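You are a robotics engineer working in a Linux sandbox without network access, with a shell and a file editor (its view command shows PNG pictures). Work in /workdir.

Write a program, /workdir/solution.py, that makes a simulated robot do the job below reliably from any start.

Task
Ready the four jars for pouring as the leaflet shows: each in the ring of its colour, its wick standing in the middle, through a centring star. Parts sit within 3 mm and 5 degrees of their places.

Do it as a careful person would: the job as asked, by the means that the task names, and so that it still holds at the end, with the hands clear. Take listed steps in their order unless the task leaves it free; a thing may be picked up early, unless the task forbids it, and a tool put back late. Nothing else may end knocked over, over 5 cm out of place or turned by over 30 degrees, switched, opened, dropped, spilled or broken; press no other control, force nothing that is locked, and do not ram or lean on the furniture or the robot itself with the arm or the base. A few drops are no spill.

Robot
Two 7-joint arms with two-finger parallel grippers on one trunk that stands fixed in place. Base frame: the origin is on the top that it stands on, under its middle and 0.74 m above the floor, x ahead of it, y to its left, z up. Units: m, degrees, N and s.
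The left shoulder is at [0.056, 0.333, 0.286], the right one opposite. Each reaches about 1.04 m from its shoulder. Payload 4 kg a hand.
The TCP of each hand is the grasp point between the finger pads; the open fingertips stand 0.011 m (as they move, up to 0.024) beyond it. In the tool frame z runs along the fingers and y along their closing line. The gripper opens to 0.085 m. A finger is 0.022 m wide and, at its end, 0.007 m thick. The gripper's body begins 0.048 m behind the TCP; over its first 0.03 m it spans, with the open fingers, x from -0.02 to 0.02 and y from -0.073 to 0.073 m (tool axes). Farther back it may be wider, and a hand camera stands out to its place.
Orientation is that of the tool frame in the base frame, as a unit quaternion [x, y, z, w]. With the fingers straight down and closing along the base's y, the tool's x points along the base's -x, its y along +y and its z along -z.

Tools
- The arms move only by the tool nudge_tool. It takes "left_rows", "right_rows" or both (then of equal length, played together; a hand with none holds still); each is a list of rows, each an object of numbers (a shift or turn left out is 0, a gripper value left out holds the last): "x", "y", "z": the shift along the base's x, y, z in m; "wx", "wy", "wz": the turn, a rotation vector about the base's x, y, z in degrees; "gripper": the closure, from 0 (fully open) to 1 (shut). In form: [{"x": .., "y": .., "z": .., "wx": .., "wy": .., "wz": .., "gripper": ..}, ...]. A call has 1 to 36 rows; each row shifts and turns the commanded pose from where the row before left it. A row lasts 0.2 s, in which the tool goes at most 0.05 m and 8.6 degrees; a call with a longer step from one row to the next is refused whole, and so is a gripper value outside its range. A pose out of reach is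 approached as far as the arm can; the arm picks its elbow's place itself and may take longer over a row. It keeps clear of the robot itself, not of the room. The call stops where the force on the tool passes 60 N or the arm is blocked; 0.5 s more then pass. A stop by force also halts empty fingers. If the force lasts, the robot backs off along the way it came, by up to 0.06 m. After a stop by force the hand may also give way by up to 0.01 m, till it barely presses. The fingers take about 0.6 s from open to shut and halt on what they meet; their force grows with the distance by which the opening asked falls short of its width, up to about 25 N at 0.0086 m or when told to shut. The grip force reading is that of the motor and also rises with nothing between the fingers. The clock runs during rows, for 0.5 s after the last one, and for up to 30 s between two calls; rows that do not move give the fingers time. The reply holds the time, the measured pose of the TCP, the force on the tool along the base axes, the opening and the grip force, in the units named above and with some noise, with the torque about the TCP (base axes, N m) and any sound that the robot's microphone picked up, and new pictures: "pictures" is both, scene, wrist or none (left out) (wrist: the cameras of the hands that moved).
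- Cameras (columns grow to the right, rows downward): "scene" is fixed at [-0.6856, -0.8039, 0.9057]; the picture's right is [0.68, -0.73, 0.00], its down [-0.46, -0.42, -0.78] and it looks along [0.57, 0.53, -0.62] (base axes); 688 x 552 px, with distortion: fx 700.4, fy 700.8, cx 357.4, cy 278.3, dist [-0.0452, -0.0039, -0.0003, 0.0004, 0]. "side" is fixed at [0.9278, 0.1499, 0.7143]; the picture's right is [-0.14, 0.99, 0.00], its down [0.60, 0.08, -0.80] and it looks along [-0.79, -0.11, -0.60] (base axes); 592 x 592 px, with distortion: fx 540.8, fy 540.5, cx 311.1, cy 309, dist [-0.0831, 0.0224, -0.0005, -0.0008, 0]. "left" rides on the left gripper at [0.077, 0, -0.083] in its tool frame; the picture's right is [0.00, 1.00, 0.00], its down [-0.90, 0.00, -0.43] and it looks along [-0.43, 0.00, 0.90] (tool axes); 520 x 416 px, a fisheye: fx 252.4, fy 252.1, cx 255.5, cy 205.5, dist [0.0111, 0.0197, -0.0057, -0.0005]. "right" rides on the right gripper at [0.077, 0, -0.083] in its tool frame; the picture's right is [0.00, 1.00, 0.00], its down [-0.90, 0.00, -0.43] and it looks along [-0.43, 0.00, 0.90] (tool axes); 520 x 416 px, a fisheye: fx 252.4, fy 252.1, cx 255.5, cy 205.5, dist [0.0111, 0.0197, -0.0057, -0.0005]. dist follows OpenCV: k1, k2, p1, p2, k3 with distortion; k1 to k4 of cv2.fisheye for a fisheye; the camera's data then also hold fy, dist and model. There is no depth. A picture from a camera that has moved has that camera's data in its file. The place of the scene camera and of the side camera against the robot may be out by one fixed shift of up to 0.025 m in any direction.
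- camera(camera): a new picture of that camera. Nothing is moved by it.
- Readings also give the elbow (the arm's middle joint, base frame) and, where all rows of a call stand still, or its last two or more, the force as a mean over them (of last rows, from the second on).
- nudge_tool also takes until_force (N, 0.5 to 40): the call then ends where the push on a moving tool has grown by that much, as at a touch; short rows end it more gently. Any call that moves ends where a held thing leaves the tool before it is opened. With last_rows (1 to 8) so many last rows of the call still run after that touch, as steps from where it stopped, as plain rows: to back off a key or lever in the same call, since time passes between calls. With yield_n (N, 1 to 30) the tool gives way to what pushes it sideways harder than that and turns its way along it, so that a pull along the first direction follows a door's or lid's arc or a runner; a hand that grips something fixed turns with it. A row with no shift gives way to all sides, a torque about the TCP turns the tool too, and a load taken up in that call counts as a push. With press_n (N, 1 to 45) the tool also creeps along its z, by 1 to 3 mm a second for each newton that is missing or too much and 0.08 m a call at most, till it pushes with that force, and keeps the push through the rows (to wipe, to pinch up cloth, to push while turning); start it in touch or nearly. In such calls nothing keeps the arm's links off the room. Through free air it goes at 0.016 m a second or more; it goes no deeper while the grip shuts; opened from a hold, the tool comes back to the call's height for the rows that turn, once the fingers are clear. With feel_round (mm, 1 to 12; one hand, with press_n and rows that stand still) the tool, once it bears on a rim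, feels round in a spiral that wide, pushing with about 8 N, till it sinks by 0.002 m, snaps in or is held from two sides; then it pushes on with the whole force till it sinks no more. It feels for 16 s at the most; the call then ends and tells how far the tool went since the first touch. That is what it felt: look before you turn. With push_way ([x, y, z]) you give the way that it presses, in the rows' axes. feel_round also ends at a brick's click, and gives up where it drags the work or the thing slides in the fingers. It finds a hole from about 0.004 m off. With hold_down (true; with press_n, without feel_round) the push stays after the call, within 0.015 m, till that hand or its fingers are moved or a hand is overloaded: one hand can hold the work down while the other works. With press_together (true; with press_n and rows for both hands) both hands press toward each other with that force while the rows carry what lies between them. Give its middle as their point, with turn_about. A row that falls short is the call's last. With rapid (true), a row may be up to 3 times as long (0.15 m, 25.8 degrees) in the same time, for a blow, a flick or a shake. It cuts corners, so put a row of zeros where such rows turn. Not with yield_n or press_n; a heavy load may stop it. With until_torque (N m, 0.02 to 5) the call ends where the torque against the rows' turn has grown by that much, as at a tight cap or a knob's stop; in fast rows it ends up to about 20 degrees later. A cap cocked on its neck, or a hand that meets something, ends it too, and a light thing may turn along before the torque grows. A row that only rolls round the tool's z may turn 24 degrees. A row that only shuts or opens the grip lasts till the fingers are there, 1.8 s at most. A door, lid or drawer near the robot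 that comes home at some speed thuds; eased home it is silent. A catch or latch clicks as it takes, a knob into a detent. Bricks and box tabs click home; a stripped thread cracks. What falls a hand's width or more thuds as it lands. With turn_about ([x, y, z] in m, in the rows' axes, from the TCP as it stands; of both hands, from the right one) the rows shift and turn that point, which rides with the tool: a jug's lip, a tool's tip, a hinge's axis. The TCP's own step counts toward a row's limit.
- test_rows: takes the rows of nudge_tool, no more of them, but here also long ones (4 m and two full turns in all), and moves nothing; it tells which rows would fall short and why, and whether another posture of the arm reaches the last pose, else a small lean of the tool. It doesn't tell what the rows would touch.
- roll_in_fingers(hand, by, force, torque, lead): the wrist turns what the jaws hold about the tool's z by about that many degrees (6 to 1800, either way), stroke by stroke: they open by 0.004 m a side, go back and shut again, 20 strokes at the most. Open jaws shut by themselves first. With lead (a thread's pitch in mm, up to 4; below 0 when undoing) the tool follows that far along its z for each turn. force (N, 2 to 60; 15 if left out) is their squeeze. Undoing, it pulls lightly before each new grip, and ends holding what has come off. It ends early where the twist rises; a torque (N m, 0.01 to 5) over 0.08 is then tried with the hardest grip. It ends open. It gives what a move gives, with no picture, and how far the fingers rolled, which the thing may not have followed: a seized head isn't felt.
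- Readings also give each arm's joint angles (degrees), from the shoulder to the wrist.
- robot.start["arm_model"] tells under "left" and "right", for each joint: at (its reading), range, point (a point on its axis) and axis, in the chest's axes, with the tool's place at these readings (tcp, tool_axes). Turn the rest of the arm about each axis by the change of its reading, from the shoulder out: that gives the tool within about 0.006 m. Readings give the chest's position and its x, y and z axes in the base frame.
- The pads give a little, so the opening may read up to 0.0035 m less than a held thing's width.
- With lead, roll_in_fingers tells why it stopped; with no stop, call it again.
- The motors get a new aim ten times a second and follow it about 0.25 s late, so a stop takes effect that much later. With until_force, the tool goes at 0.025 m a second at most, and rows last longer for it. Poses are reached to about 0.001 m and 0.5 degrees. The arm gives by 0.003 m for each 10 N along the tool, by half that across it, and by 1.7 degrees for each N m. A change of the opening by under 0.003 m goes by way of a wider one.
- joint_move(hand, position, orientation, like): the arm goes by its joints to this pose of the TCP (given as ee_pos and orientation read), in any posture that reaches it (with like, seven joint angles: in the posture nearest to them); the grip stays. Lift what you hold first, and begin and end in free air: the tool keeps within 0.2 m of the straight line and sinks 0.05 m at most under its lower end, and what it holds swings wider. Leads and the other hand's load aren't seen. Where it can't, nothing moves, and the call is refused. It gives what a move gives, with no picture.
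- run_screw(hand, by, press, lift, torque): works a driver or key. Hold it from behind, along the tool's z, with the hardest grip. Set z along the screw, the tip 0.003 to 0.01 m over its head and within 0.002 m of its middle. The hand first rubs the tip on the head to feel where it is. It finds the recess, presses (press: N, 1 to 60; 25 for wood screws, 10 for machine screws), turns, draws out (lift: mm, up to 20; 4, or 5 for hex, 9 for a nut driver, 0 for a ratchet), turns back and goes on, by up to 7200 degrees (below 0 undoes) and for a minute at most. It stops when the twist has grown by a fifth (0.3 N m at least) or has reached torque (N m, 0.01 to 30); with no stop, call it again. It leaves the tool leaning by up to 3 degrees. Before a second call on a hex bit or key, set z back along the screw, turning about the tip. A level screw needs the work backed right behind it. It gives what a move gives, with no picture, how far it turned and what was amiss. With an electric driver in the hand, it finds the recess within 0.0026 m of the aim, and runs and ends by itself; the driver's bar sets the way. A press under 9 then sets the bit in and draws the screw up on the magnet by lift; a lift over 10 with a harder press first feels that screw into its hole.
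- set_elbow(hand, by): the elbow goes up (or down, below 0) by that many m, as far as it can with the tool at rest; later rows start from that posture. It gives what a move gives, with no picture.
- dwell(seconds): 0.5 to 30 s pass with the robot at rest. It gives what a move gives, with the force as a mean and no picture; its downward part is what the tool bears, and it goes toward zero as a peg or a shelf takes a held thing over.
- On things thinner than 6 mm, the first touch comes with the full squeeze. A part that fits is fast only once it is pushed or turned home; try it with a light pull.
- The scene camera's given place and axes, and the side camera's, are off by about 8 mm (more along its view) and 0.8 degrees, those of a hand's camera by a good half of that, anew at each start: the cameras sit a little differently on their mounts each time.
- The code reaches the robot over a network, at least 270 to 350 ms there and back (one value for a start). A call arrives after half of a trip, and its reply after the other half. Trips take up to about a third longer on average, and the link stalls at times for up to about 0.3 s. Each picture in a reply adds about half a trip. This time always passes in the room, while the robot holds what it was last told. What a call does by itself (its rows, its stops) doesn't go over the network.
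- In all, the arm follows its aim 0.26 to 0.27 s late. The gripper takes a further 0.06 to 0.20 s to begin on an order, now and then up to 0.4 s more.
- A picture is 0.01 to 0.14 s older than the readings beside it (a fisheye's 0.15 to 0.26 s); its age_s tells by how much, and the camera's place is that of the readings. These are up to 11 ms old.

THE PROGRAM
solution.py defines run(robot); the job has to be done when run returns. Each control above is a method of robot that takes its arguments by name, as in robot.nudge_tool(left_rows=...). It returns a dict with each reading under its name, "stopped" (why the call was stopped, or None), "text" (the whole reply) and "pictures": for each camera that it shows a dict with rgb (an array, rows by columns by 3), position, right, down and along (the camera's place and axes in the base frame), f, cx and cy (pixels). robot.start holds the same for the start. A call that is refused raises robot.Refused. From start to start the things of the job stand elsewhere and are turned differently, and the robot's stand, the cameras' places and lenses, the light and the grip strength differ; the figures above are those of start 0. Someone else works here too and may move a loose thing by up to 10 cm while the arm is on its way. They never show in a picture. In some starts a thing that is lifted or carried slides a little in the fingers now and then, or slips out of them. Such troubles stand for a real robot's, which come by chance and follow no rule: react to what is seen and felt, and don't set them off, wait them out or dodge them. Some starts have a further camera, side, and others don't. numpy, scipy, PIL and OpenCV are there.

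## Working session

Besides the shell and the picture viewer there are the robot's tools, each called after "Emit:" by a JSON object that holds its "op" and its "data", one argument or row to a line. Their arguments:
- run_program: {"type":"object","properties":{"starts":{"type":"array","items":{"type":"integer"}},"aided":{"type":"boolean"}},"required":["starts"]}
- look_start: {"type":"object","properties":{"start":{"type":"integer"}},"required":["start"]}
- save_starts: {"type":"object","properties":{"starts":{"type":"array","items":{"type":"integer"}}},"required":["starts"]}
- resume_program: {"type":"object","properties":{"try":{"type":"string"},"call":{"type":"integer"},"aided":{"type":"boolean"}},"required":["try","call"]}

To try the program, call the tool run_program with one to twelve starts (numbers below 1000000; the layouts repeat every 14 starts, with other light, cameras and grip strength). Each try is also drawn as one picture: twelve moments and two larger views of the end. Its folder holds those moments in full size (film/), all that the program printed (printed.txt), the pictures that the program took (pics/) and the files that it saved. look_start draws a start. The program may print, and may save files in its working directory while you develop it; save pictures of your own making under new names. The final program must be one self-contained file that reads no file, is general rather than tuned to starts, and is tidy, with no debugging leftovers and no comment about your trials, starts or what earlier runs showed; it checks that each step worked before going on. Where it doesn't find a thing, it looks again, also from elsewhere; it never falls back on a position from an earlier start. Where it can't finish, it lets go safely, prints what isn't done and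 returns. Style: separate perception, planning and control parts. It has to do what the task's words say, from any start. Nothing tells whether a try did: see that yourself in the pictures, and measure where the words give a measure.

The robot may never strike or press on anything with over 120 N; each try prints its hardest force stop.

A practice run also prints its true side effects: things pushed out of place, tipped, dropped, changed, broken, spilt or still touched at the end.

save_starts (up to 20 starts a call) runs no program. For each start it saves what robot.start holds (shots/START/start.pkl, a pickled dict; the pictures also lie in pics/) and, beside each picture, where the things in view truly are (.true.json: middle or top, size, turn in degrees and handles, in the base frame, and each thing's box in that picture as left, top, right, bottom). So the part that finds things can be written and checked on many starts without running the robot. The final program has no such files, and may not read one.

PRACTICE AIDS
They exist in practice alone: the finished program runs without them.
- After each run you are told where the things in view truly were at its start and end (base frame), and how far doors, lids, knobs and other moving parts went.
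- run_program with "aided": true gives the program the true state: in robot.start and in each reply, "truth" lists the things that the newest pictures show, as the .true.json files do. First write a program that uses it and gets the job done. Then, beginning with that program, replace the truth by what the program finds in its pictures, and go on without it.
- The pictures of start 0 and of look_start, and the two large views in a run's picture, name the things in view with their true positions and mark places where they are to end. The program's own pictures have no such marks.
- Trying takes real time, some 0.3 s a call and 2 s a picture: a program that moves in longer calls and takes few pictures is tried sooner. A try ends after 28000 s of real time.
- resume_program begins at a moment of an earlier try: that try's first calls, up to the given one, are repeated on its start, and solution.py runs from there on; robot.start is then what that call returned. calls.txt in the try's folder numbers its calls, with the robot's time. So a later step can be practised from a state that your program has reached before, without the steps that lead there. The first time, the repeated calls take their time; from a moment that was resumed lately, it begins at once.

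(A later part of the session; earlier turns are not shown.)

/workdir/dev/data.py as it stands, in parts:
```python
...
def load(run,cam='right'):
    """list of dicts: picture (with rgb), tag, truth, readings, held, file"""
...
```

Emit:
{"op": "run_program", "data": {
  "starts": [200,201,202,203,204,205,206,207,208,209,210,211]
}}

```text
start 200: the program ran to its end; ended at 582 s after 378 calls; force stops 0; side effects: none; picture: runs/017_start200/film.png
truly, at the start (base frame, m): pouring jig middle [-0.003, -0.185, 0.014], turned 47.0 degrees; class jar middle [-0.223, -0.337, 0.04], turned 49.0 degrees; tabbed wick middle [0.269, -0.049, 0.057], turned 49.0 degrees; centring star middle [0.31, 0.008, 0.022], turned 49.0 degrees; class jar middle [-0.206, -0.499, 0.04], turned 49.0 degrees; tabbed wick middle [0.219, -0.006, 0.057], turned 49.0 degrees; centring star middle [0.305, 0.102, 0.022], turned 74.0 degrees; class jar middle [-0.296, -0.419, 0.04], turned 49.0 degrees; tabbed wick middle [0.169, 0.037, 0.057], turned 49.0 degrees; centring star middle [0.209, 0.089, 0.022], turned 99.0 degrees; class jar middle [-0.133, -0.416, 0.04], turned 49.0 degrees; tabbed wick middle [0.119, 0.081, 0.057], turned 49.0 degrees; centring star middle [0.206, 0.183, 0.022], turned 124.0 degrees; wick board middle [0.237, 0.065, 0.005], turned 49.0 degrees
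truly, at the end (base frame, m): pouring jig middle [-0.003, -0.185, 0.014], turned 47.0 degrees; class jar middle [-0.086, -0.276, 0.045], turned 35.0 degrees; tabbed wick middle [0.079, -0.096, 0.069], turned 85.0 degrees; centring star middle [-0.033, -0.221, 0.081], turned 165.0 degrees; class jar middle [-0.031, -0.216, 0.045], turned 15.0 degrees; tabbed wick middle [-0.032, -0.216, 0.069], turned 110.0 degrees; centring star middle [0.02, -0.152, 0.081], turned 47.0 degrees; class jar middle [0.025, -0.156, 0.045], turned -65.0 degrees; tabbed wick middle [-0.087, -0.276, 0.069], turned 109.0 degrees; centring star middle [-0.088, -0.282, 0.081], turned 168.0 degrees; class jar middle [0.079, -0.095, 0.045], turned -74.0 degrees; tabbed wick middle [0.024, -0.155, 0.069], turned 67.0 degrees; centring star middle [0.078, -0.102, 0.081], turned 167.0 degrees; wicking leaflet middle [-0.287, 0.034, 0.133], turned 42.0 degrees; jar board middle [-0.215, -0.418, 0.005], turned 49.0 degrees
All four jars are ready for pouring.

start 201: the program ran to its end; ended at 513 s after 342 calls; force stops 0; side effects: none; picture: runs/017_start201/film.png
truly, at the start (base frame, m): pouring jig middle [0.496, -0.004, 0.014], turned 130.0 degrees; class jar middle [0.69, -0.256, 0.04], turned 125.0 degrees; tabbed wick middle [0.366, 0.239, 0.057], turned 139.0 degrees; centring star middle [0.309, 0.281, 0.022], turned 139.0 degrees; class jar middle [0.851, -0.277, 0.04], turned 125.0 degrees; tabbed wick middle [0.322, 0.19, 0.057], turned 139.0 degrees; centring star middle [0.215, 0.276, 0.022], turned 164.0 degrees; class jar middle [0.753, -0.346, 0.04], turned 125.0 degrees; tabbed wick middle [0.279, 0.14, 0.057], turned 139.0 degrees; centring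 star middle [0.227, 0.18, 0.022], turned -171.0 degrees; class jar middle [0.788, -0.187, 0.04], turned 125.0 degrees; tabbed wick middle [0.235, 0.09, 0.057], turned 139.0 degrees; centring star middle [0.134, 0.177, 0.022], turned -146.0 degrees; wicking leaflet middle [0.269, -0.225, 0.133], turned 136.0 degrees; wick board middle [0.252, 0.208, 0.005], turned 139.0 degrees
truly, at the end (base frame, m): pouring jig middle [0.496, -0.004, 0.014], turned 130.0 degrees; class jar middle [0.574, -0.098, 0.045], turned 135.0 degrees; tabbed wick middle [0.469, 0.029, 0.069], turned 119.0 degrees; centring star middle [0.517, -0.039, 0.081], turned 130.0 degrees; class jar middle [0.523, -0.034, 0.045], turned -164.0 degrees; tabbed wick middle [0.521, -0.034, 0.069], turned 109.0 degrees; centring star middle [0.465, 0.024, 0.081], turned 129.0 degrees; class jar middle [0.47, 0.029, 0.045], turned -125.0 degrees; tabbed wick middle [0.575, -0.098, 0.069], turned 99.0 degrees; centring star middle [0.569, -0.102, 0.081], turned 131.0 degrees; class jar middle [0.417, 0.092, 0.045], turned 165.0 degrees; tabbed wick middle [0.416, 0.091, 0.069], turned 120.0 degrees; centring star middle [0.423, 0.089, 0.081], turned -111.0 degrees; wicking leaflet middle [0.269, -0.225, 0.133], turned 136.0 degrees; wick board middle [0.252, 0.208, 0.005], turned 139.0 degrees
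All four jars are ready for pouring.

start 202: the program ran to its end; ended at 626 s after 407 calls; force stops 0; side effects: none; picture: runs/017_start202/film.png
truly, at the start (base frame, m): pouring jig middle [0.058, -0.133, 0.014], turned 56.0 degrees; class jar middle [-0.175, -0.324, 0.04], turned 44.0 degrees; tabbed wick middle [0.31, -0.036, 0.057], turned 37.0 degrees; centring star middle [0.362, 0.011, 0.022], turned 37.0 degrees; class jar middle [-0.17, -0.487, 0.04], turned 44.0 degrees; tabbed wick middle [0.271, 0.017, 0.057], turned 37.0 degrees; centring star middle [0.377, 0.103, 0.022], turned 62.0 degrees; class jar middle [-0.254, -0.401, 0.04], turned 44.0 degrees; tabbed wick middle [0.231, 0.07, 0.057], turned 37.0 degrees; centring star middle [0.281, 0.112, 0.022], turned 87.0 degrees; class jar middle [-0.091, -0.41, 0.04], turned 44.0 degrees; tabbed wick middle [0.192, 0.123, 0.057], turned 37.0 degrees; centring star middle [0.298, 0.204, 0.022], turned 112.0 degrees; wick board middle [0.303, 0.082, 0.005], turned 37.0 degrees
truly, at the end (base frame, m): pouring jig middle [0.058, -0.133, 0.014], turned 56.0 degrees; class jar middle [-0.011, -0.234, 0.045], turned -21.0 degrees; tabbed wick middle [-0.012, -0.235, 0.069], turned 76.0 degrees; centring star middle [-0.017, -0.23, 0.081], turned 54.0 degrees; class jar middle [0.035, -0.167, 0.045], turned -80.0 degrees; tabbed wick middle [0.035, -0.166, 0.069], turned 52.0 degrees; centring star middle [0.075, -0.095, 0.081], turned 55.0 degrees; class jar middle [0.08, -0.099, 0.045], turned -60.0 degrees; tabbed wick middle [0.081, -0.099, 0.069], turned 39.0 degrees; centring star middle [0.035, -0.174, 0.081], turned 176.0 degrees; class jar middle [0.128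, -0.032, 0.045], turned -136.0 degrees; tabbed wick middle [0.127, -0.032, 0.069], turned 40.0 degrees; centring star middle [0.127, -0.038, 0.081], turned 174.0 degrees; wicking leaflet middle [-0.239, 0.046, 0.133], turned 33.0 degrees
Setback: stopped in row 7 (right hand): the held thing left the tool; the commanded pose is now the measured one
All four jars are ready for pouring.

start 203: the program ran to its end; ended at 544 s after 371 calls; force stops 0; side effects: none; picture: runs/017_start203/film.png
truly, at the start (base frame, m): pouring jig middle [0.5, 0.015, 0.014], turned 133.0 degrees; class jar middle [0.646, -0.247, 0.04], turned 137.0 degrees; tabbed wick middle [0.352, 0.229, 0.057], turned 132.0 degrees; centring star middle [0.301, 0.277, 0.022], turned 132.0 degrees; class jar middle [0.808, -0.234, 0.04], turned 137.0 degrees; tabbed wick middle [0.303, 0.185, 0.057], turned 132.0 degrees; centring star middle [0.207, 0.283, 0.022], turned 157.0 degrees; class jar middle [0.726, -0.322, 0.04], turned 137.0 degrees; tabbed wick middle [0.254, 0.141, 0.057], turned 132.0 degrees; centring star middle [0.207, 0.186, 0.022], turned -178.0 degrees; class jar middle [0.728, -0.159, 0.04], turned 137.0 degrees; tabbed wick middle [0.205, 0.097, 0.057], turned 132.0 degrees; centring star middle [0.114, 0.195, 0.022], turned -153.0 degrees; wicking leaflet middle [0.273, -0.226, 0.133], turned 140.0 degrees; wick board middle [0.235, 0.211, 0.005], turned 132.0 degrees
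truly, at the end (base frame, m): pouring jig middle [0.5, 0.015, 0.014], turned 133.0 degrees; class jar middle [0.585, -0.074, 0.045], turned 140.0 degrees; tabbed wick middle [0.584, -0.073, 0.069], turned 96.0 degrees; centring star middle [0.579, -0.078, 0.081], turned 133.0 degrees; class jar middle [0.528, -0.014, 0.045], turned 119.0 degrees; tabbed wick middle [0.528, -0.013, 0.069], turned 97.0 degrees; centring star middle [0.478, 0.043, 0.081], turned -108.0 degrees; class jar middle [0.473, 0.045, 0.045], turned -110.0 degrees; tabbed wick middle [0.473, 0.044, 0.069], turned 106.0 degrees; centring star middle [0.523, -0.019, 0.081], turned 134.0 degrees; class jar middle [0.417, 0.105, 0.045], turned 171.0 degrees; tabbed wick middle [0.416, 0.106, 0.069], turned 117.0 degrees; centring star middle [0.422, 0.103, 0.081], turned -107.0 degrees; wicking leaflet middle [0.273, -0.226, 0.133], turned 140.0 degrees
All four jars are ready for pouring.

start 204: the program ran to its end; ended at 544 s after 359 calls; force stops 0; side effects: none; picture: runs/017_start204/film.png
truly, at the start (base frame, m): pouring jig middle [0.5, -0.01, 0.014], turned 117.0 degrees; class jar middle [0.678, -0.243, 0.04], turned 134.0 degrees; tabbed wick middle [0.371, 0.238, 0.057], turned 130.0 degrees; centring star middle [0.32, 0.287, 0.022], turned 130.0 degrees; class jar middle [0.84, -0.238, 0.04], turned 134.0 degrees; tabbed wick middle [0.32, 0.195, 0.057], turned 130.0 degrees; centring star middle [0.227, 0.296, 0.022], turned 155.0 degrees; class jar middle [0.755, -0.322, 0.04], turned 134.0 degrees; tabbed wick middle [0.27, 0.153, 0.057], turned 130.0 degrees; centring star middle [0.225, 0.199, 0.022], turned -180.0 degrees; class jar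 middle [0.764, -0.159, 0.04], turned 134.0 degrees; tabbed wick middle [0.219, 0.11, 0.057], turned 130.0 degrees; centring star middle [0.132, 0.211, 0.022], turned -155.0 degrees; wicking leaflet middle [0.247, -0.183, 0.133], turned 129.0 degrees; wick board middle [0.253, 0.223, 0.005], turned 130.0 degrees
truly, at the end (base frame, m): pouring jig middle [0.5, -0.01, 0.014], turned 117.0 degrees; class jar middle [0.557, -0.119, 0.045], turned 142.0 degrees; tabbed wick middle [0.482, 0.027, 0.069], turned 110.0 degrees; centring star middle [0.513, -0.048, 0.081], turned 116.0 degrees; class jar middle [0.519, -0.045, 0.045], turned -158.0 degrees; tabbed wick middle [0.556, -0.119, 0.069], turned 90.0 degrees; centring star middle [0.476, 0.024, 0.081], turned 119.0 degrees; class jar middle [0.482, 0.027, 0.045], turned -149.0 degrees; tabbed wick middle [0.518, -0.046, 0.069], turned 100.0 degrees; centring star middle [0.55, -0.123, 0.081], turned 118.0 degrees; class jar middle [0.444, 0.1, 0.045], turned 172.0 degrees; tabbed wick middle [0.444, 0.1, 0.069], turned 106.0 degrees; centring star middle [0.45, 0.096, 0.081], turned -122.0 degrees; wicking leaflet middle [0.247, -0.183, 0.133], turned 129.0 degrees
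All four jars are ready for pouring.

start 205: the program ran to its end; ended at 565 s after 368 calls; force stops 0; side effects: none; picture: runs/017_start205/film.png
truly, at the start (base frame, m): pouring jig middle [0.481, -0.03, 0.014], turned 134.0 degrees; class jar middle [0.676, -0.274, 0.04], turned 141.0 degrees; tabbed wick middle [0.37, 0.246, 0.057], turned 134.0 degrees; centring star middle [0.317, 0.291, 0.022], turned 134.0 degrees; class jar middle [0.837, -0.25, 0.04], turned 141.0 degrees; tabbed wick middle [0.322, 0.2, 0.057], turned 134.0 degrees; centring star middle [0.223, 0.295, 0.022], turned 159.0 degrees; class jar middle [0.761, -0.343, 0.04], turned 141.0 degrees; tabbed wick middle [0.275, 0.154, 0.057], turned 134.0 degrees; centring star middle [0.227, 0.198, 0.022], turned -176.0 degrees; class jar middle [0.752, -0.181, 0.04], turned 141.0 degrees; tabbed wick middle [0.227, 0.109, 0.057], turned 134.0 degrees; centring star middle [0.133, 0.204, 0.022], turned -151.0 degrees; wicking leaflet middle [0.252, -0.194, 0.133], turned 143.0 degrees; wick board middle [0.254, 0.224, 0.005], turned 134.0 degrees
truly, at the end (base frame, m): pouring jig middle [0.481, -0.03, 0.014], turned 134.0 degrees; class jar middle [0.567, -0.119, 0.045], turned 154.0 degrees; tabbed wick middle [0.396, 0.06, 0.069], turned 120.0 degrees; centring star middle [0.509, -0.052, 0.081], turned 13.0 degrees; class jar middle [0.51, -0.058, 0.045], turned -136.0 degrees; tabbed wick middle [0.511, -0.06, 0.069], turned 100.0 degrees; centring star middle [0.448, -0.005, 0.081], turned 132.0 degrees; class jar middle [0.453, 0.0, 0.045], turned 144.0 degrees; tabbed wick middle [0.566, -0.118, 0.069], turned 90.0 degrees; centring star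 middle [0.561, -0.123, 0.081], turned 134.0 degrees; class jar middle [0.396, 0.06, 0.045], turned 174.0 degrees; tabbed wick middle [0.453, -0.001, 0.069], turned 111.0 degrees; centring star middle [0.402, 0.059, 0.081], turned -106.0 degrees; wicking leaflet middle [0.252, -0.194, 0.133], turned 143.0 degrees
All four jars are ready for pouring.

start 206: the program ran to its end; ended at 539 s after 363 calls; force stops 0; side effects: none; picture: runs/017_start206/film.png
truly, at the start (base frame, m): pouring jig middle [0.527, 0.033, 0.014], turned 151.0 degrees; class jar middle [0.64, -0.337, 0.04], turned 134.0 degrees; tabbed wick middle [0.373, 0.25, 0.057], turned 134.0 degrees; centring star middle [0.32, 0.296, 0.022], turned 134.0 degrees; class jar middle [0.803, -0.334, 0.04], turned 134.0 degrees; tabbed wick middle [0.326, 0.204, 0.057], turned 134.0 degrees; centring star middle [0.226, 0.299, 0.022], turned 159.0 degrees; class jar middle [0.716, -0.417, 0.04], turned 134.0 degrees; tabbed wick middle [0.278, 0.158, 0.057], turned 134.0 degrees; centring star middle [0.23, 0.202, 0.022], turned -176.0 degrees; class jar middle [0.727, -0.254, 0.04], turned 134.0 degrees; tabbed wick middle [0.231, 0.112, 0.057], turned 134.0 degrees; centring star middle [0.137, 0.208, 0.022], turned -151.0 degrees; wicking leaflet middle [0.273, -0.214, 0.133], turned 134.0 degrees; wick board middle [0.257, 0.228, 0.005], turned 134.0 degrees
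truly, at the end (base frame, m): pouring jig middle [0.527, 0.033, 0.014], turned 151.0 degrees; class jar middle [0.636, -0.026, 0.045], turned 165.0 degrees; tabbed wick middle [0.635, -0.027, 0.069], turned 105.0 degrees; centring star middle [0.633, -0.032, 0.081], turned 151.0 degrees; class jar middle [0.563, 0.014, 0.045], turned 155.0 degrees; tabbed wick middle [0.564, 0.014, 0.069], turned 105.0 degrees; centring star middle [0.489, 0.047, 0.081], turned 152.0 degrees; class jar middle [0.492, 0.053, 0.045], turned 165.0 degrees; tabbed wick middle [0.492, 0.054, 0.069], turned 107.0 degrees; centring star middle [0.56, 0.008, 0.081], turned 152.0 degrees; class jar middle [0.42, 0.093, 0.045], turned 174.0 degrees; tabbed wick middle [0.421, 0.093, 0.069], turned 117.0 degrees; centring star middle [0.426, 0.093, 0.081], turned -90.0 degrees; wicking leaflet middle [0.273, -0.214, 0.133], turned 134.0 degrees
All four jars are ready for pouring.

start 207: the program ran to its end; ended at 552 s after 347 calls; force stops 0; side effects: none; picture: runs/017_start207/film.png
truly, at the start (base frame, m): pouring jig middle [0.053, -0.126, 0.014], turned 39.0 degrees; class jar middle [-0.201, -0.301, 0.04], turned 41.0 degrees; tabbed wick middle [0.315, -0.011, 0.057], turned 48.0 degrees; centring star middle [0.358, 0.045, 0.022], turned 48.0 degrees; class jar middle [-0.205, -0.464, 0.04], turned 41.0 degrees; tabbed wick middle [0.267, 0.033, 0.057], turned 48.0 degrees; centring star middle [0.354, 0.139, 0.022], turned 73.0 degrees; class jar middle [-0.284, -0.373, 0.04], turned 41.0 degrees; tabbed wick middle [0.218, 0.077, 0.057], turned 48.0 degrees; centring star middle [0.258, 0.128, 0.022], turned 98.0 degrees; class jar middle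 [-0.122, -0.391, 0.04], turned 41.0 degrees; tabbed wick middle [0.169, 0.122, 0.057], turned 48.0 degrees; centring star middle [0.257, 0.222, 0.022], turned 123.0 degrees; wick board middle [0.286, 0.103, 0.005], turned 48.0 degrees
truly, at the end (base frame, m): pouring jig middle [0.053, -0.126, 0.014], turned 39.0 degrees; class jar middle [-0.043, -0.204, 0.045], turned 12.0 degrees; tabbed wick middle [0.148, -0.05, 0.069], turned 66.0 degrees; centring star middle [0.017, -0.147, 0.081], turned 41.0 degrees; class jar middle [0.021, -0.152, 0.045], turned -69.0 degrees; tabbed wick middle [0.021, -0.151, 0.069], turned 27.0 degrees; centring star middle [0.082, -0.106, 0.081], turned 161.0 degrees; class jar middle [0.085, -0.101, 0.045], turned -60.0 degrees; tabbed wick middle [-0.043, -0.203, 0.069], turned 50.0 degrees; centring star middle [-0.046, -0.209, 0.081], turned 158.0 degrees; class jar middle [0.148, -0.049, 0.045], turned -110.0 degrees; tabbed wick middle [0.084, -0.101, 0.069], turned 47.0 degrees; centring star middle [0.147, -0.055, 0.081], turned 159.0 degrees; wicking leaflet middle [-0.163, 0.09, 0.133], turned 44.0 degrees
All four jars are ready for pouring.

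start 208: the program ran to its end; ended at 695 s after 454 calls; force stops 0; side effects: none; picture: runs/017_start208/film.png
truly, at the start (base frame, m): pouring jig middle [0.527, 0.028, 0.014], turned 149.0 degrees; class jar middle [0.69, -0.255, 0.04], turned 126.0 degrees; tabbed wick middle [0.357, 0.246, 0.057], turned 131.0 degrees; centring star middle [0.305, 0.294, 0.022], turned 131.0 degrees; class jar middle [0.851, -0.274, 0.04], turned 126.0 degrees; tabbed wick middle [0.307, 0.203, 0.057], turned 131.0 degrees; centring star middle [0.212, 0.302, 0.022], turned 156.0 degrees; class jar middle [0.754, -0.344, 0.04], turned 126.0 degrees; tabbed wick middle [0.258, 0.159, 0.057], turned 131.0 degrees; centring star middle [0.211, 0.205, 0.022], turned -179.0 degrees; class jar middle [0.787, -0.185, 0.04], turned 126.0 degrees; tabbed wick middle [0.208, 0.115, 0.057], turned 131.0 degrees; centring star middle [0.118, 0.215, 0.022], turned -154.0 degrees; wicking leaflet middle [0.259, -0.184, 0.133], turned 137.0 degrees; wick board middle [0.239, 0.23, 0.005], turned 131.0 degrees
truly, at the end (base frame, m): pouring jig middle [0.527, 0.028, 0.014], turned 149.0 degrees; class jar middle [0.633, -0.035, 0.045], turned 145.0 degrees; tabbed wick middle [0.631, -0.035, 0.069], turned 100.0 degrees; centring star middle [0.628, -0.041, 0.081], turned 149.0 degrees; class jar middle [0.562, 0.007, 0.045], turned 125.0 degrees; tabbed wick middle [0.561, 0.007, 0.069], turned 110.0 degrees; centring star middle [0.498, 0.049, 0.081], turned -90.0 degrees; class jar middle [0.492, 0.049, 0.045], turned 155.0 degrees; tabbed wick middle [0.491, 0.05, 0.069], turned 100.0 degrees; centring star middle [0.559, 0.001, 0.081], turned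 150.0 degrees; class jar middle [0.421, 0.092, 0.045], turned 165.0 degrees; tabbed wick middle [0.42, 0.091, 0.069], turned 110.0 degrees; centring star middle [0.427, 0.092, 0.081], turned -91.0 degrees; wicking leaflet middle [0.259, -0.184, 0.133], turned 137.0 degrees
Setback: stopped in row 8 (right hand): the held thing left the tool; the commanded pose is now the measured one
Setback: the star of the green ring does not sit right
All four jars are ready for pouring.

start 209: the program ran to its end; ended at 792 s after 532 calls; force stops 0; side effects: none; picture: runs/017_start209/film.png
truly, at the start (base frame, m): pouring jig middle [0.055, -0.136, 0.014], turned 43.0 degrees; class jar middle [-0.207, -0.311, 0.04], turned 49.0 degrees; tabbed wick middle [0.323, -0.008, 0.057], turned 48.0 degrees; centring star middle [0.365, 0.049, 0.022], turned 48.0 degrees; class jar middle [-0.188, -0.472, 0.04], turned 49.0 degrees; tabbed wick middle [0.274, 0.036, 0.057], turned 48.0 degrees; centring star middle [0.361, 0.143, 0.022], turned 73.0 degrees; class jar middle [-0.279, -0.394, 0.04], turned 49.0 degrees; tabbed wick middle [0.225, 0.08, 0.057], turned 48.0 degrees; centring star middle [0.265, 0.131, 0.022], turned 98.0 degrees; class jar middle [-0.116, -0.389, 0.04], turned 49.0 degrees; tabbed wick middle [0.176, 0.124, 0.057], turned 48.0 degrees; centring star middle [0.263, 0.225, 0.022], turned 123.0 degrees; wick board middle [0.293, 0.107, 0.005], turned 48.0 degrees
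truly, at the end (base frame, m): pouring jig middle [0.055, -0.136, 0.014], turned 43.0 degrees; class jar middle [-0.036, -0.22, 0.045], turned 13.0 degrees; tabbed wick middle [0.144, -0.052, 0.069], turned 71.0 degrees; centring star middle [0.02, -0.159, 0.081], turned 43.0 degrees; class jar middle [0.025, -0.164, 0.045], turned -70.0 degrees; tabbed wick middle [0.025, -0.163, 0.069], turned 69.0 degrees; centring star middle [0.081, -0.103, 0.081], turned 43.0 degrees; class jar middle [0.085, -0.108, 0.045], turned -75.0 degrees; tabbed wick middle [-0.036, -0.22, 0.069], turned 72.0 degrees; centring star middle [-0.038, -0.227, 0.081], turned 165.0 degrees; class jar middle [0.144, -0.052, 0.045], turned -108.0 degrees; tabbed wick middle [0.086, -0.109, 0.069], turned 52.0 degrees; centring star middle [0.142, -0.059, 0.081], turned 163.0 degrees; wicking leaflet middle [-0.242, 0.081, 0.133], turned 45.0 degrees
Setback: stopped in row 8 (right hand): the held thing left the tool; the commanded pose is now the measured one
Setback: the star of the blue ring does not sit right
Setback: the star of the blue ring does not sit right
All four jars are ready for pouring.

start 210: the program ran to its end; ended at 511 s after 336 calls; force stops 0; side effects: none; picture: runs/017_start210/film.png
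truly, at the start (base frame, m): pouring jig middle [0.047, -0.132, 0.014], turned 43.0 degrees; class jar middle [-0.179, -0.319, 0.04], turned 47.0 degrees; tabbed wick middle [0.361, 0.014, 0.057], turned 54.0 degrees; centring star middle [0.397, 0.074, 0.022], turned 54.0 degrees; class jar middle [-0.165, -0.481, 0.04], turned 47.0 degrees; tabbed wick middle [0.308, 0.053, 0.057], turned 54.0 degrees; centring star middle [0.384, 0.167, 0.022], turned 79.0 degrees; class jar middle [-0.254, -0.4, 0.04], turned 47.0 degrees; tabbed wick middle [0.255, 0.093, 0.057], turned 54.0 degrees; centring star middle [0.29, 0.147, 0.022], turned 104.0 degrees; class jar middle [-0.091, -0.4, 0.04], turned 47.0 degrees; tabbed wick middle [0.202, 0.132, 0.057], turned 54.0 degrees; centring star middle [0.28, 0.24, 0.022], turned 129.0 degrees; wick board middle [0.32, 0.125, 0.005], turned 54.0 degrees
truly, at the end (base frame, m): pouring jig middle [0.047, -0.132, 0.014], turned 43.0 degrees; class jar middle [-0.044, -0.216, 0.045], turned 10.0 degrees; tabbed wick middle [0.137, -0.048, 0.069], turned 78.0 degrees; centring star middle [0.012, -0.155, 0.081], turned 42.0 degrees; class jar middle [0.016, -0.16, 0.045], turned -70.0 degrees; tabbed wick middle [0.077, -0.105, 0.069], turned 55.0 degrees; centring star middle [0.132, -0.043, 0.081], turned 43.0 degrees; class jar middle [0.078, -0.104, 0.045], turned -60.0 degrees; tabbed wick middle [0.017, -0.16, 0.069], turned 58.0 degrees; centring star middle [-0.045, -0.222, 0.081], turned 162.0 degrees; class jar middle [0.136, -0.048, 0.045], turned -110.0 degrees; tabbed wick middle [-0.043, -0.215, 0.069], turned 108.0 degrees; centring star middle [0.075, -0.111, 0.081], turned 162.0 degrees; wicking leaflet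 middle [-0.258, 0.026, 0.133], turned 38.0 degrees
All four jars are ready for pouring.

start 211: the program ran to its end; ended at 837 s after 498 calls; force stops 0; side effects: none; picture: runs/017_start211/film.png
truly, at the start (base frame, m): pouring jig middle [0.059, -0.141, 0.014], turned 43.0 degrees; class jar middle [-0.204, -0.341, 0.04], turned 46.0 degrees; tabbed wick middle [0.307, -0.02, 0.057], turned 46.0 degrees; centring star middle [0.351, 0.035, 0.022], turned 46.0 degrees; class jar middle [-0.194, -0.504, 0.04], turned 46.0 degrees; tabbed wick middle [0.26, 0.026, 0.057], turned 46.0 degrees; centring star middle [0.351, 0.128, 0.022], turned 71.0 degrees; class jar middle [-0.281, -0.42, 0.04], turned 46.0 degrees; tabbed wick middle [0.212, 0.072, 0.057], turned 46.0 degrees; centring star middle [0.255, 0.122, 0.022], turned 96.0 degrees; class jar middle [-0.118, -0.425, 0.04], turned 46.0 degrees; tabbed wick middle [0.165, 0.118, 0.057], turned 46.0 degrees; centring star middle [0.257, 0.215, 0.022], turned 121.0 degrees; wick board middle [0.281, 0.096, 0.005], turned 46.0 degrees
truly, at the end (base frame, m): pouring jig middle [0.059, -0.141, 0.014], turned 43.0 degrees; class jar middle [-0.031, -0.225, 0.045], turned 46.0 degrees; tabbed wick middle [0.089, -0.113, 0.069], turned 78.0 degrees; centring star middle [0.025, -0.165, 0.081], turned 42.0 degrees; class jar middle [0.029, -0.169, 0.045], turned -74.0 degrees; tabbed wick middle [-0.031, -0.224, 0.069], turned 68.0 degrees; centring star middle [0.084, -0.108, 0.081], turned 43.0 degrees; class jar middle [0.089, -0.113, 0.045], turned -71.0 degrees; tabbed wick middle [0.029, -0.169, 0.069], turned 51.0 degrees; centring star middle [-0.033, -0.231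, 0.081], turned 164.0 degrees; class jar middle [0.15, -0.058, 0.045], turned -92.0 degrees; tabbed wick middle [0.149, -0.057, 0.069], turned 38.0 degrees; centring star middle [0.147, -0.064, 0.081], turned 163.0 degrees; wicking leaflet middle [-0.245, 0.092, 0.133], turned 49.0 degrees
Setback: the jar is not where it was
Setback: stopped in row 9 (right hand): the held thing left the tool; the commanded pose is now the measured one
All four jars are ready for pouring.
```

```bash
cd /workdir && ls runs | tail -15 && cmp solution.py runs/017_start200/solution.py && echo same; ls runs/017_start209; wc solution.py; for s in 200 201 202 203 204 205 206 207 208 209 210 211; do echo "== $s"; cat runs/017_start$s/printed.txt; done
```

```text
016_start122
016_start124
016_start23
017_start200
017_start201
017_start202
017_start203
017_start204
017_start205
017_start206
017_start207
017_start208
017_start209
017_start210
017_start211
same
calls.txt
film
film.png
pics
printed.txt
solution.py
 1544  9249 79104 solution.py
== 200
All four jars are ready for pouring.
== 201
All four jars are ready for pouring.
== 202
Setback: stopped in row 7 (right hand): the held thing left the tool; the commanded pose is now the measured one
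All four jars are ready for pouring.
== 203
All four jars are ready for pouring.
== 204
All four jars are ready for pouring.
== 205
All four jars are ready for pouring.
== 206
All four jars are ready for pouring.
== 207
All four jars are ready for pouring.
== 208
Setback: stopped in row 8 (right hand): the held thing left the tool; the commanded pose is now the measured one
Setback: the star of the green ring does not sit right
All four jars are ready for pouring.
== 209
Setback: stopped in row 8 (right hand): the held thing left the tool; the commanded pose is now the measured one
Setback: the star of the blue ring does not sit right
Setback: the star of the blue ring does not sit right
All four jars are ready for pouring.
== 210
All four jars are ready for pouring.
== 211
Setback: the jar is not where it was
Setback: stopped in row 9 (right hand): the held thing left the tool; the commanded pose is now the measured one
All four jars are ready for pouring.
```

View /workdir/runs/017_start209/film.png

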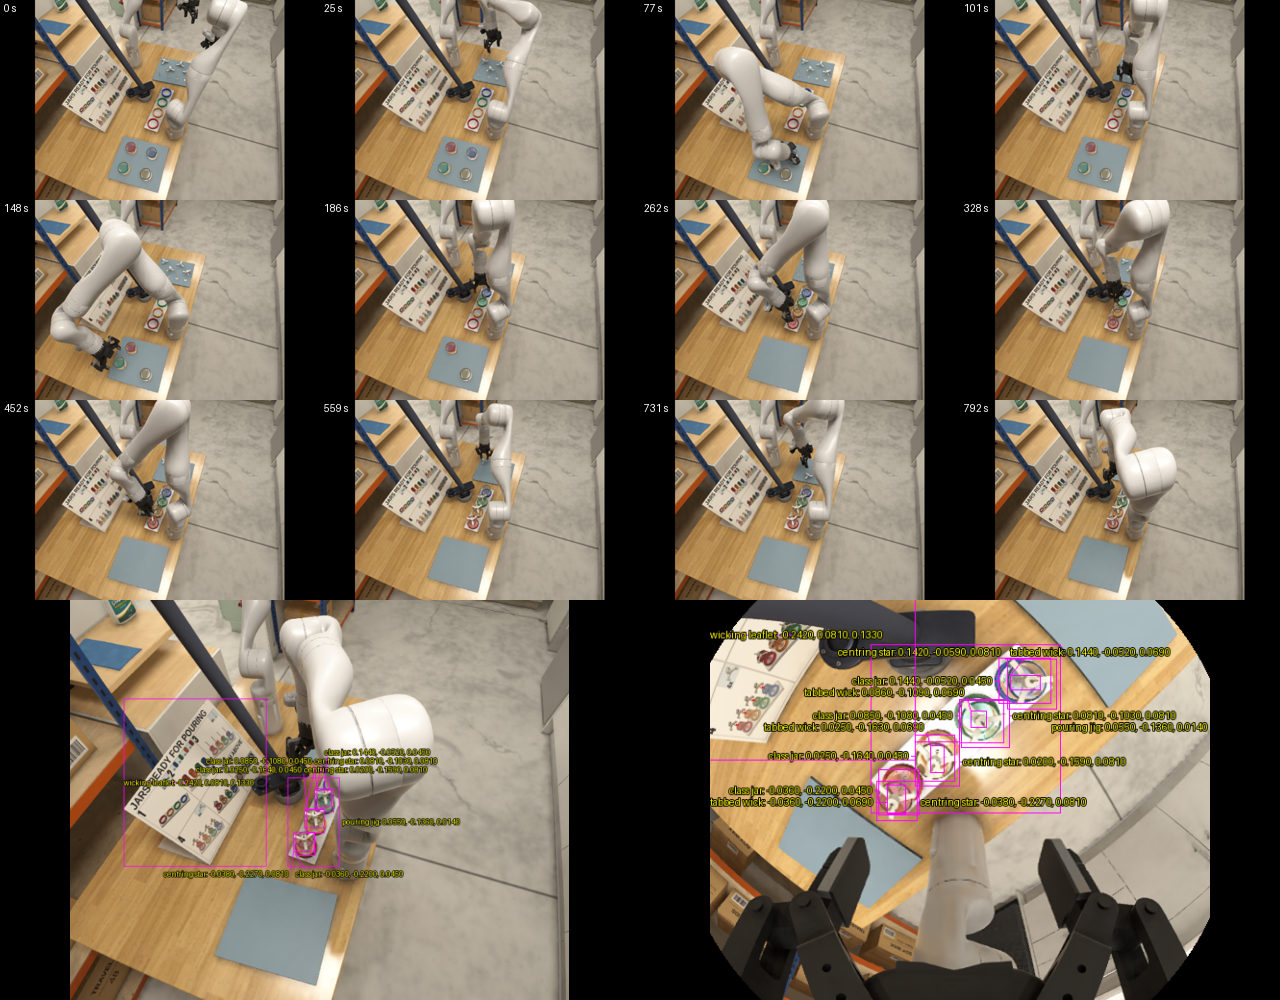

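View /workdir/runs/017_start211/film.png

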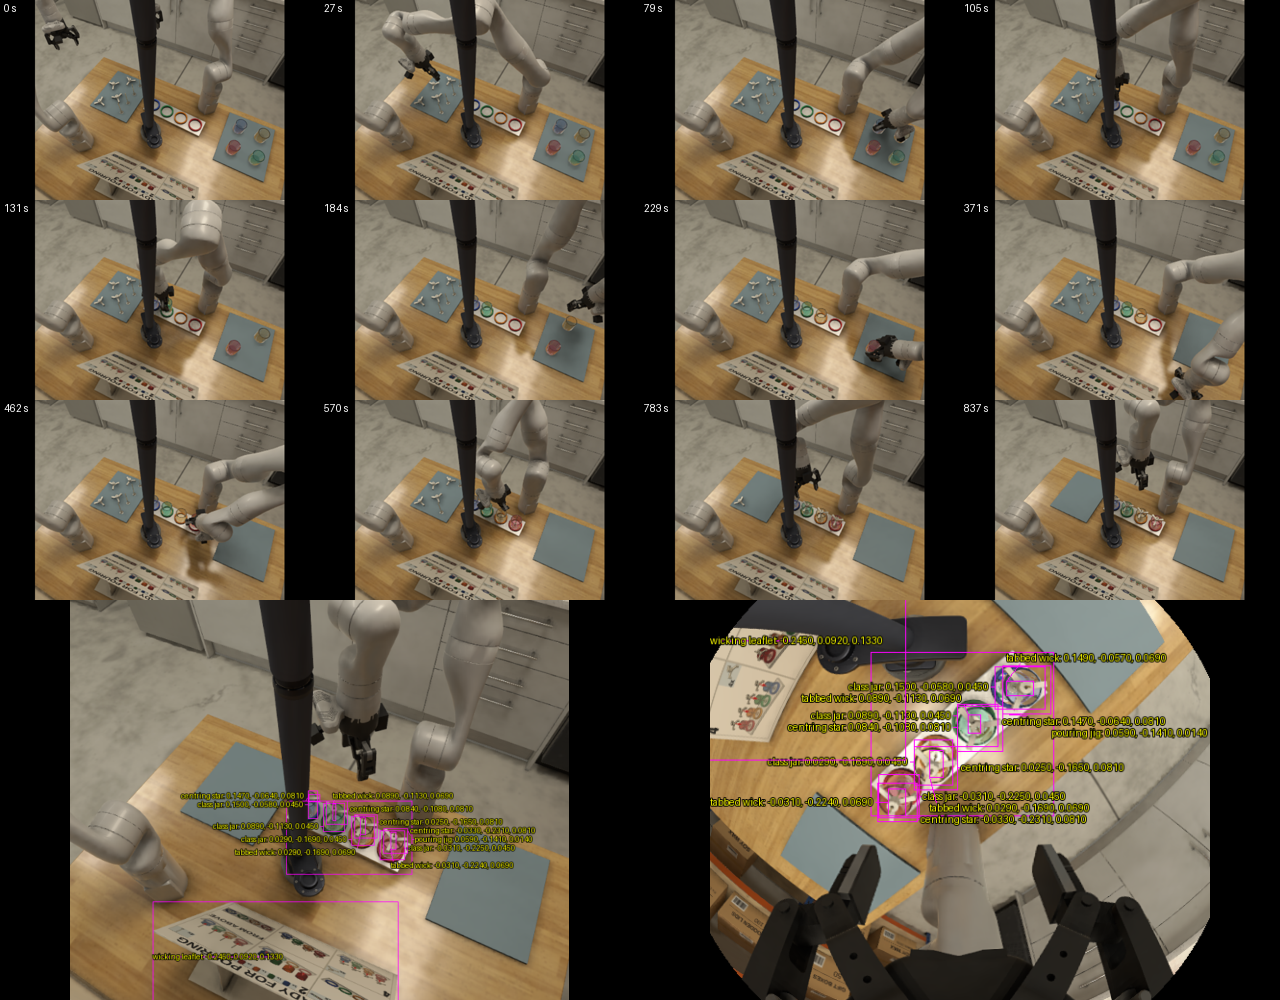

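```bash
cd /workdir && f=$(ls shots/*/pics/*scene*.true.json 2>/dev/null | head -1); echo $f; python3 - <<EOF
import json
d=json.load(open("$f"))
it=d if isinstance(d,list) else d.get('things',d)
for t in it:
    if 'star' in json.dumps(t): print(t)
EOF
grep -n -i "^STAR\|^ARM\|^HUB" solution.py
for s in 202 208 209 211; do echo "== $s"; wc -l runs/017_start$s/calls.txt; grep -n -i -B4 "left the tool" runs/017_start$s/calls.txt | cut -c1-260; done; head -5 runs/017_start202/calls.txt | cut -c1-260
```

```text
shots/0/pics/000_scene.true.json
{'name': 'centring star', 'centre': [0.397, 0.074, 0.022], 'size': [0.062, 0.054, 0.026], 'yaw': 54.0, 'tilt': 0, 'foot_top_z': [0.009, 0.035], 'box': [385, 187, 411, 204]}
{'name': 'centring star', 'centre': [0.384, 0.167, 0.022], 'size': [0.062, 0.054, 0.026], 'yaw': 79.0, 'tilt': 0, 'foot_top_z': [0.009, 0.035], 'box': [354, 174, 379, 190]}
{'name': 'centring star', 'centre': [0.29, 0.147, 0.022], 'size': [0.062, 0.054, 0.026], 'yaw': 104.0, 'tilt': 0, 'foot_top_z': [0.009, 0.035], 'box': [335, 192, 359, 211]}
{'name': 'centring star', 'centre': [0.28, 0.24, 0.022], 'size': [0.062, 0.054, 0.026], 'yaw': 129.0, 'tilt': 0, 'foot_top_z': [0.009, 0.035], 'box': [300, 180, 326, 199]}
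29:STAR_HEIGHT, STAR_RADIUS, HUB_RADIUS, HOLE_RADIUS, FUNNEL_RADIUS = 0.026, 0.0335, 0.009, 0.0021, 0.0055
== 202
407 runs/017_start202/calls.txt
== 208
454 runs/017_start208/calls.txt
== 209
532 runs/017_start209/calls.txt
== 211
498 runs/017_start211/calls.txt
1 3.1 s nudge_tool
2 3.6 s test_rows
3 6.6 s nudge_tool
4 6.9 s camera
5 8.6 s test_rows
```

View /workdir/runs/017_start202/film.png

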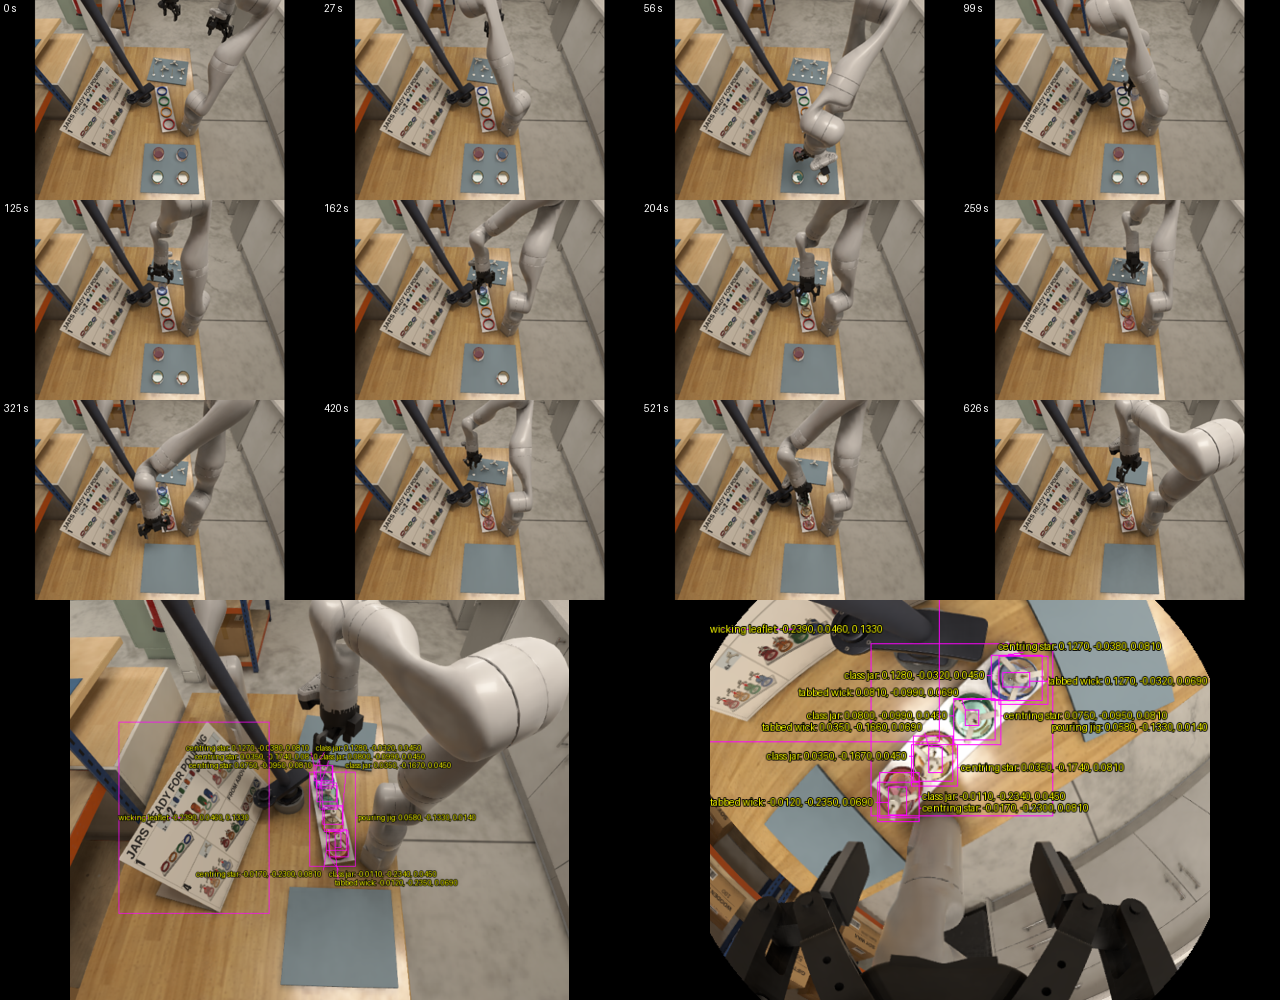

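View /workdir/runs/017_start208/film.png

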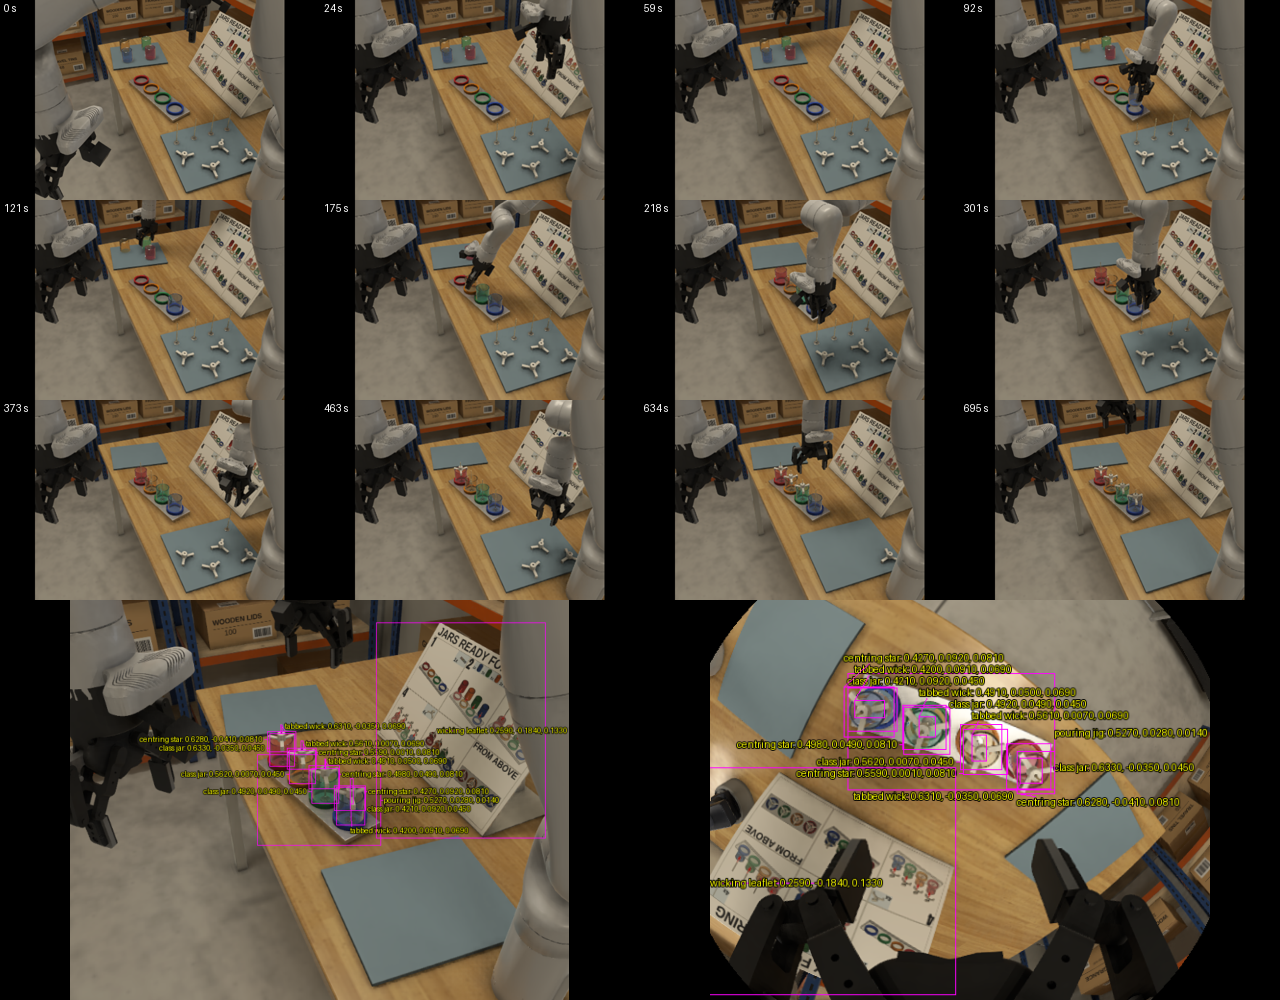

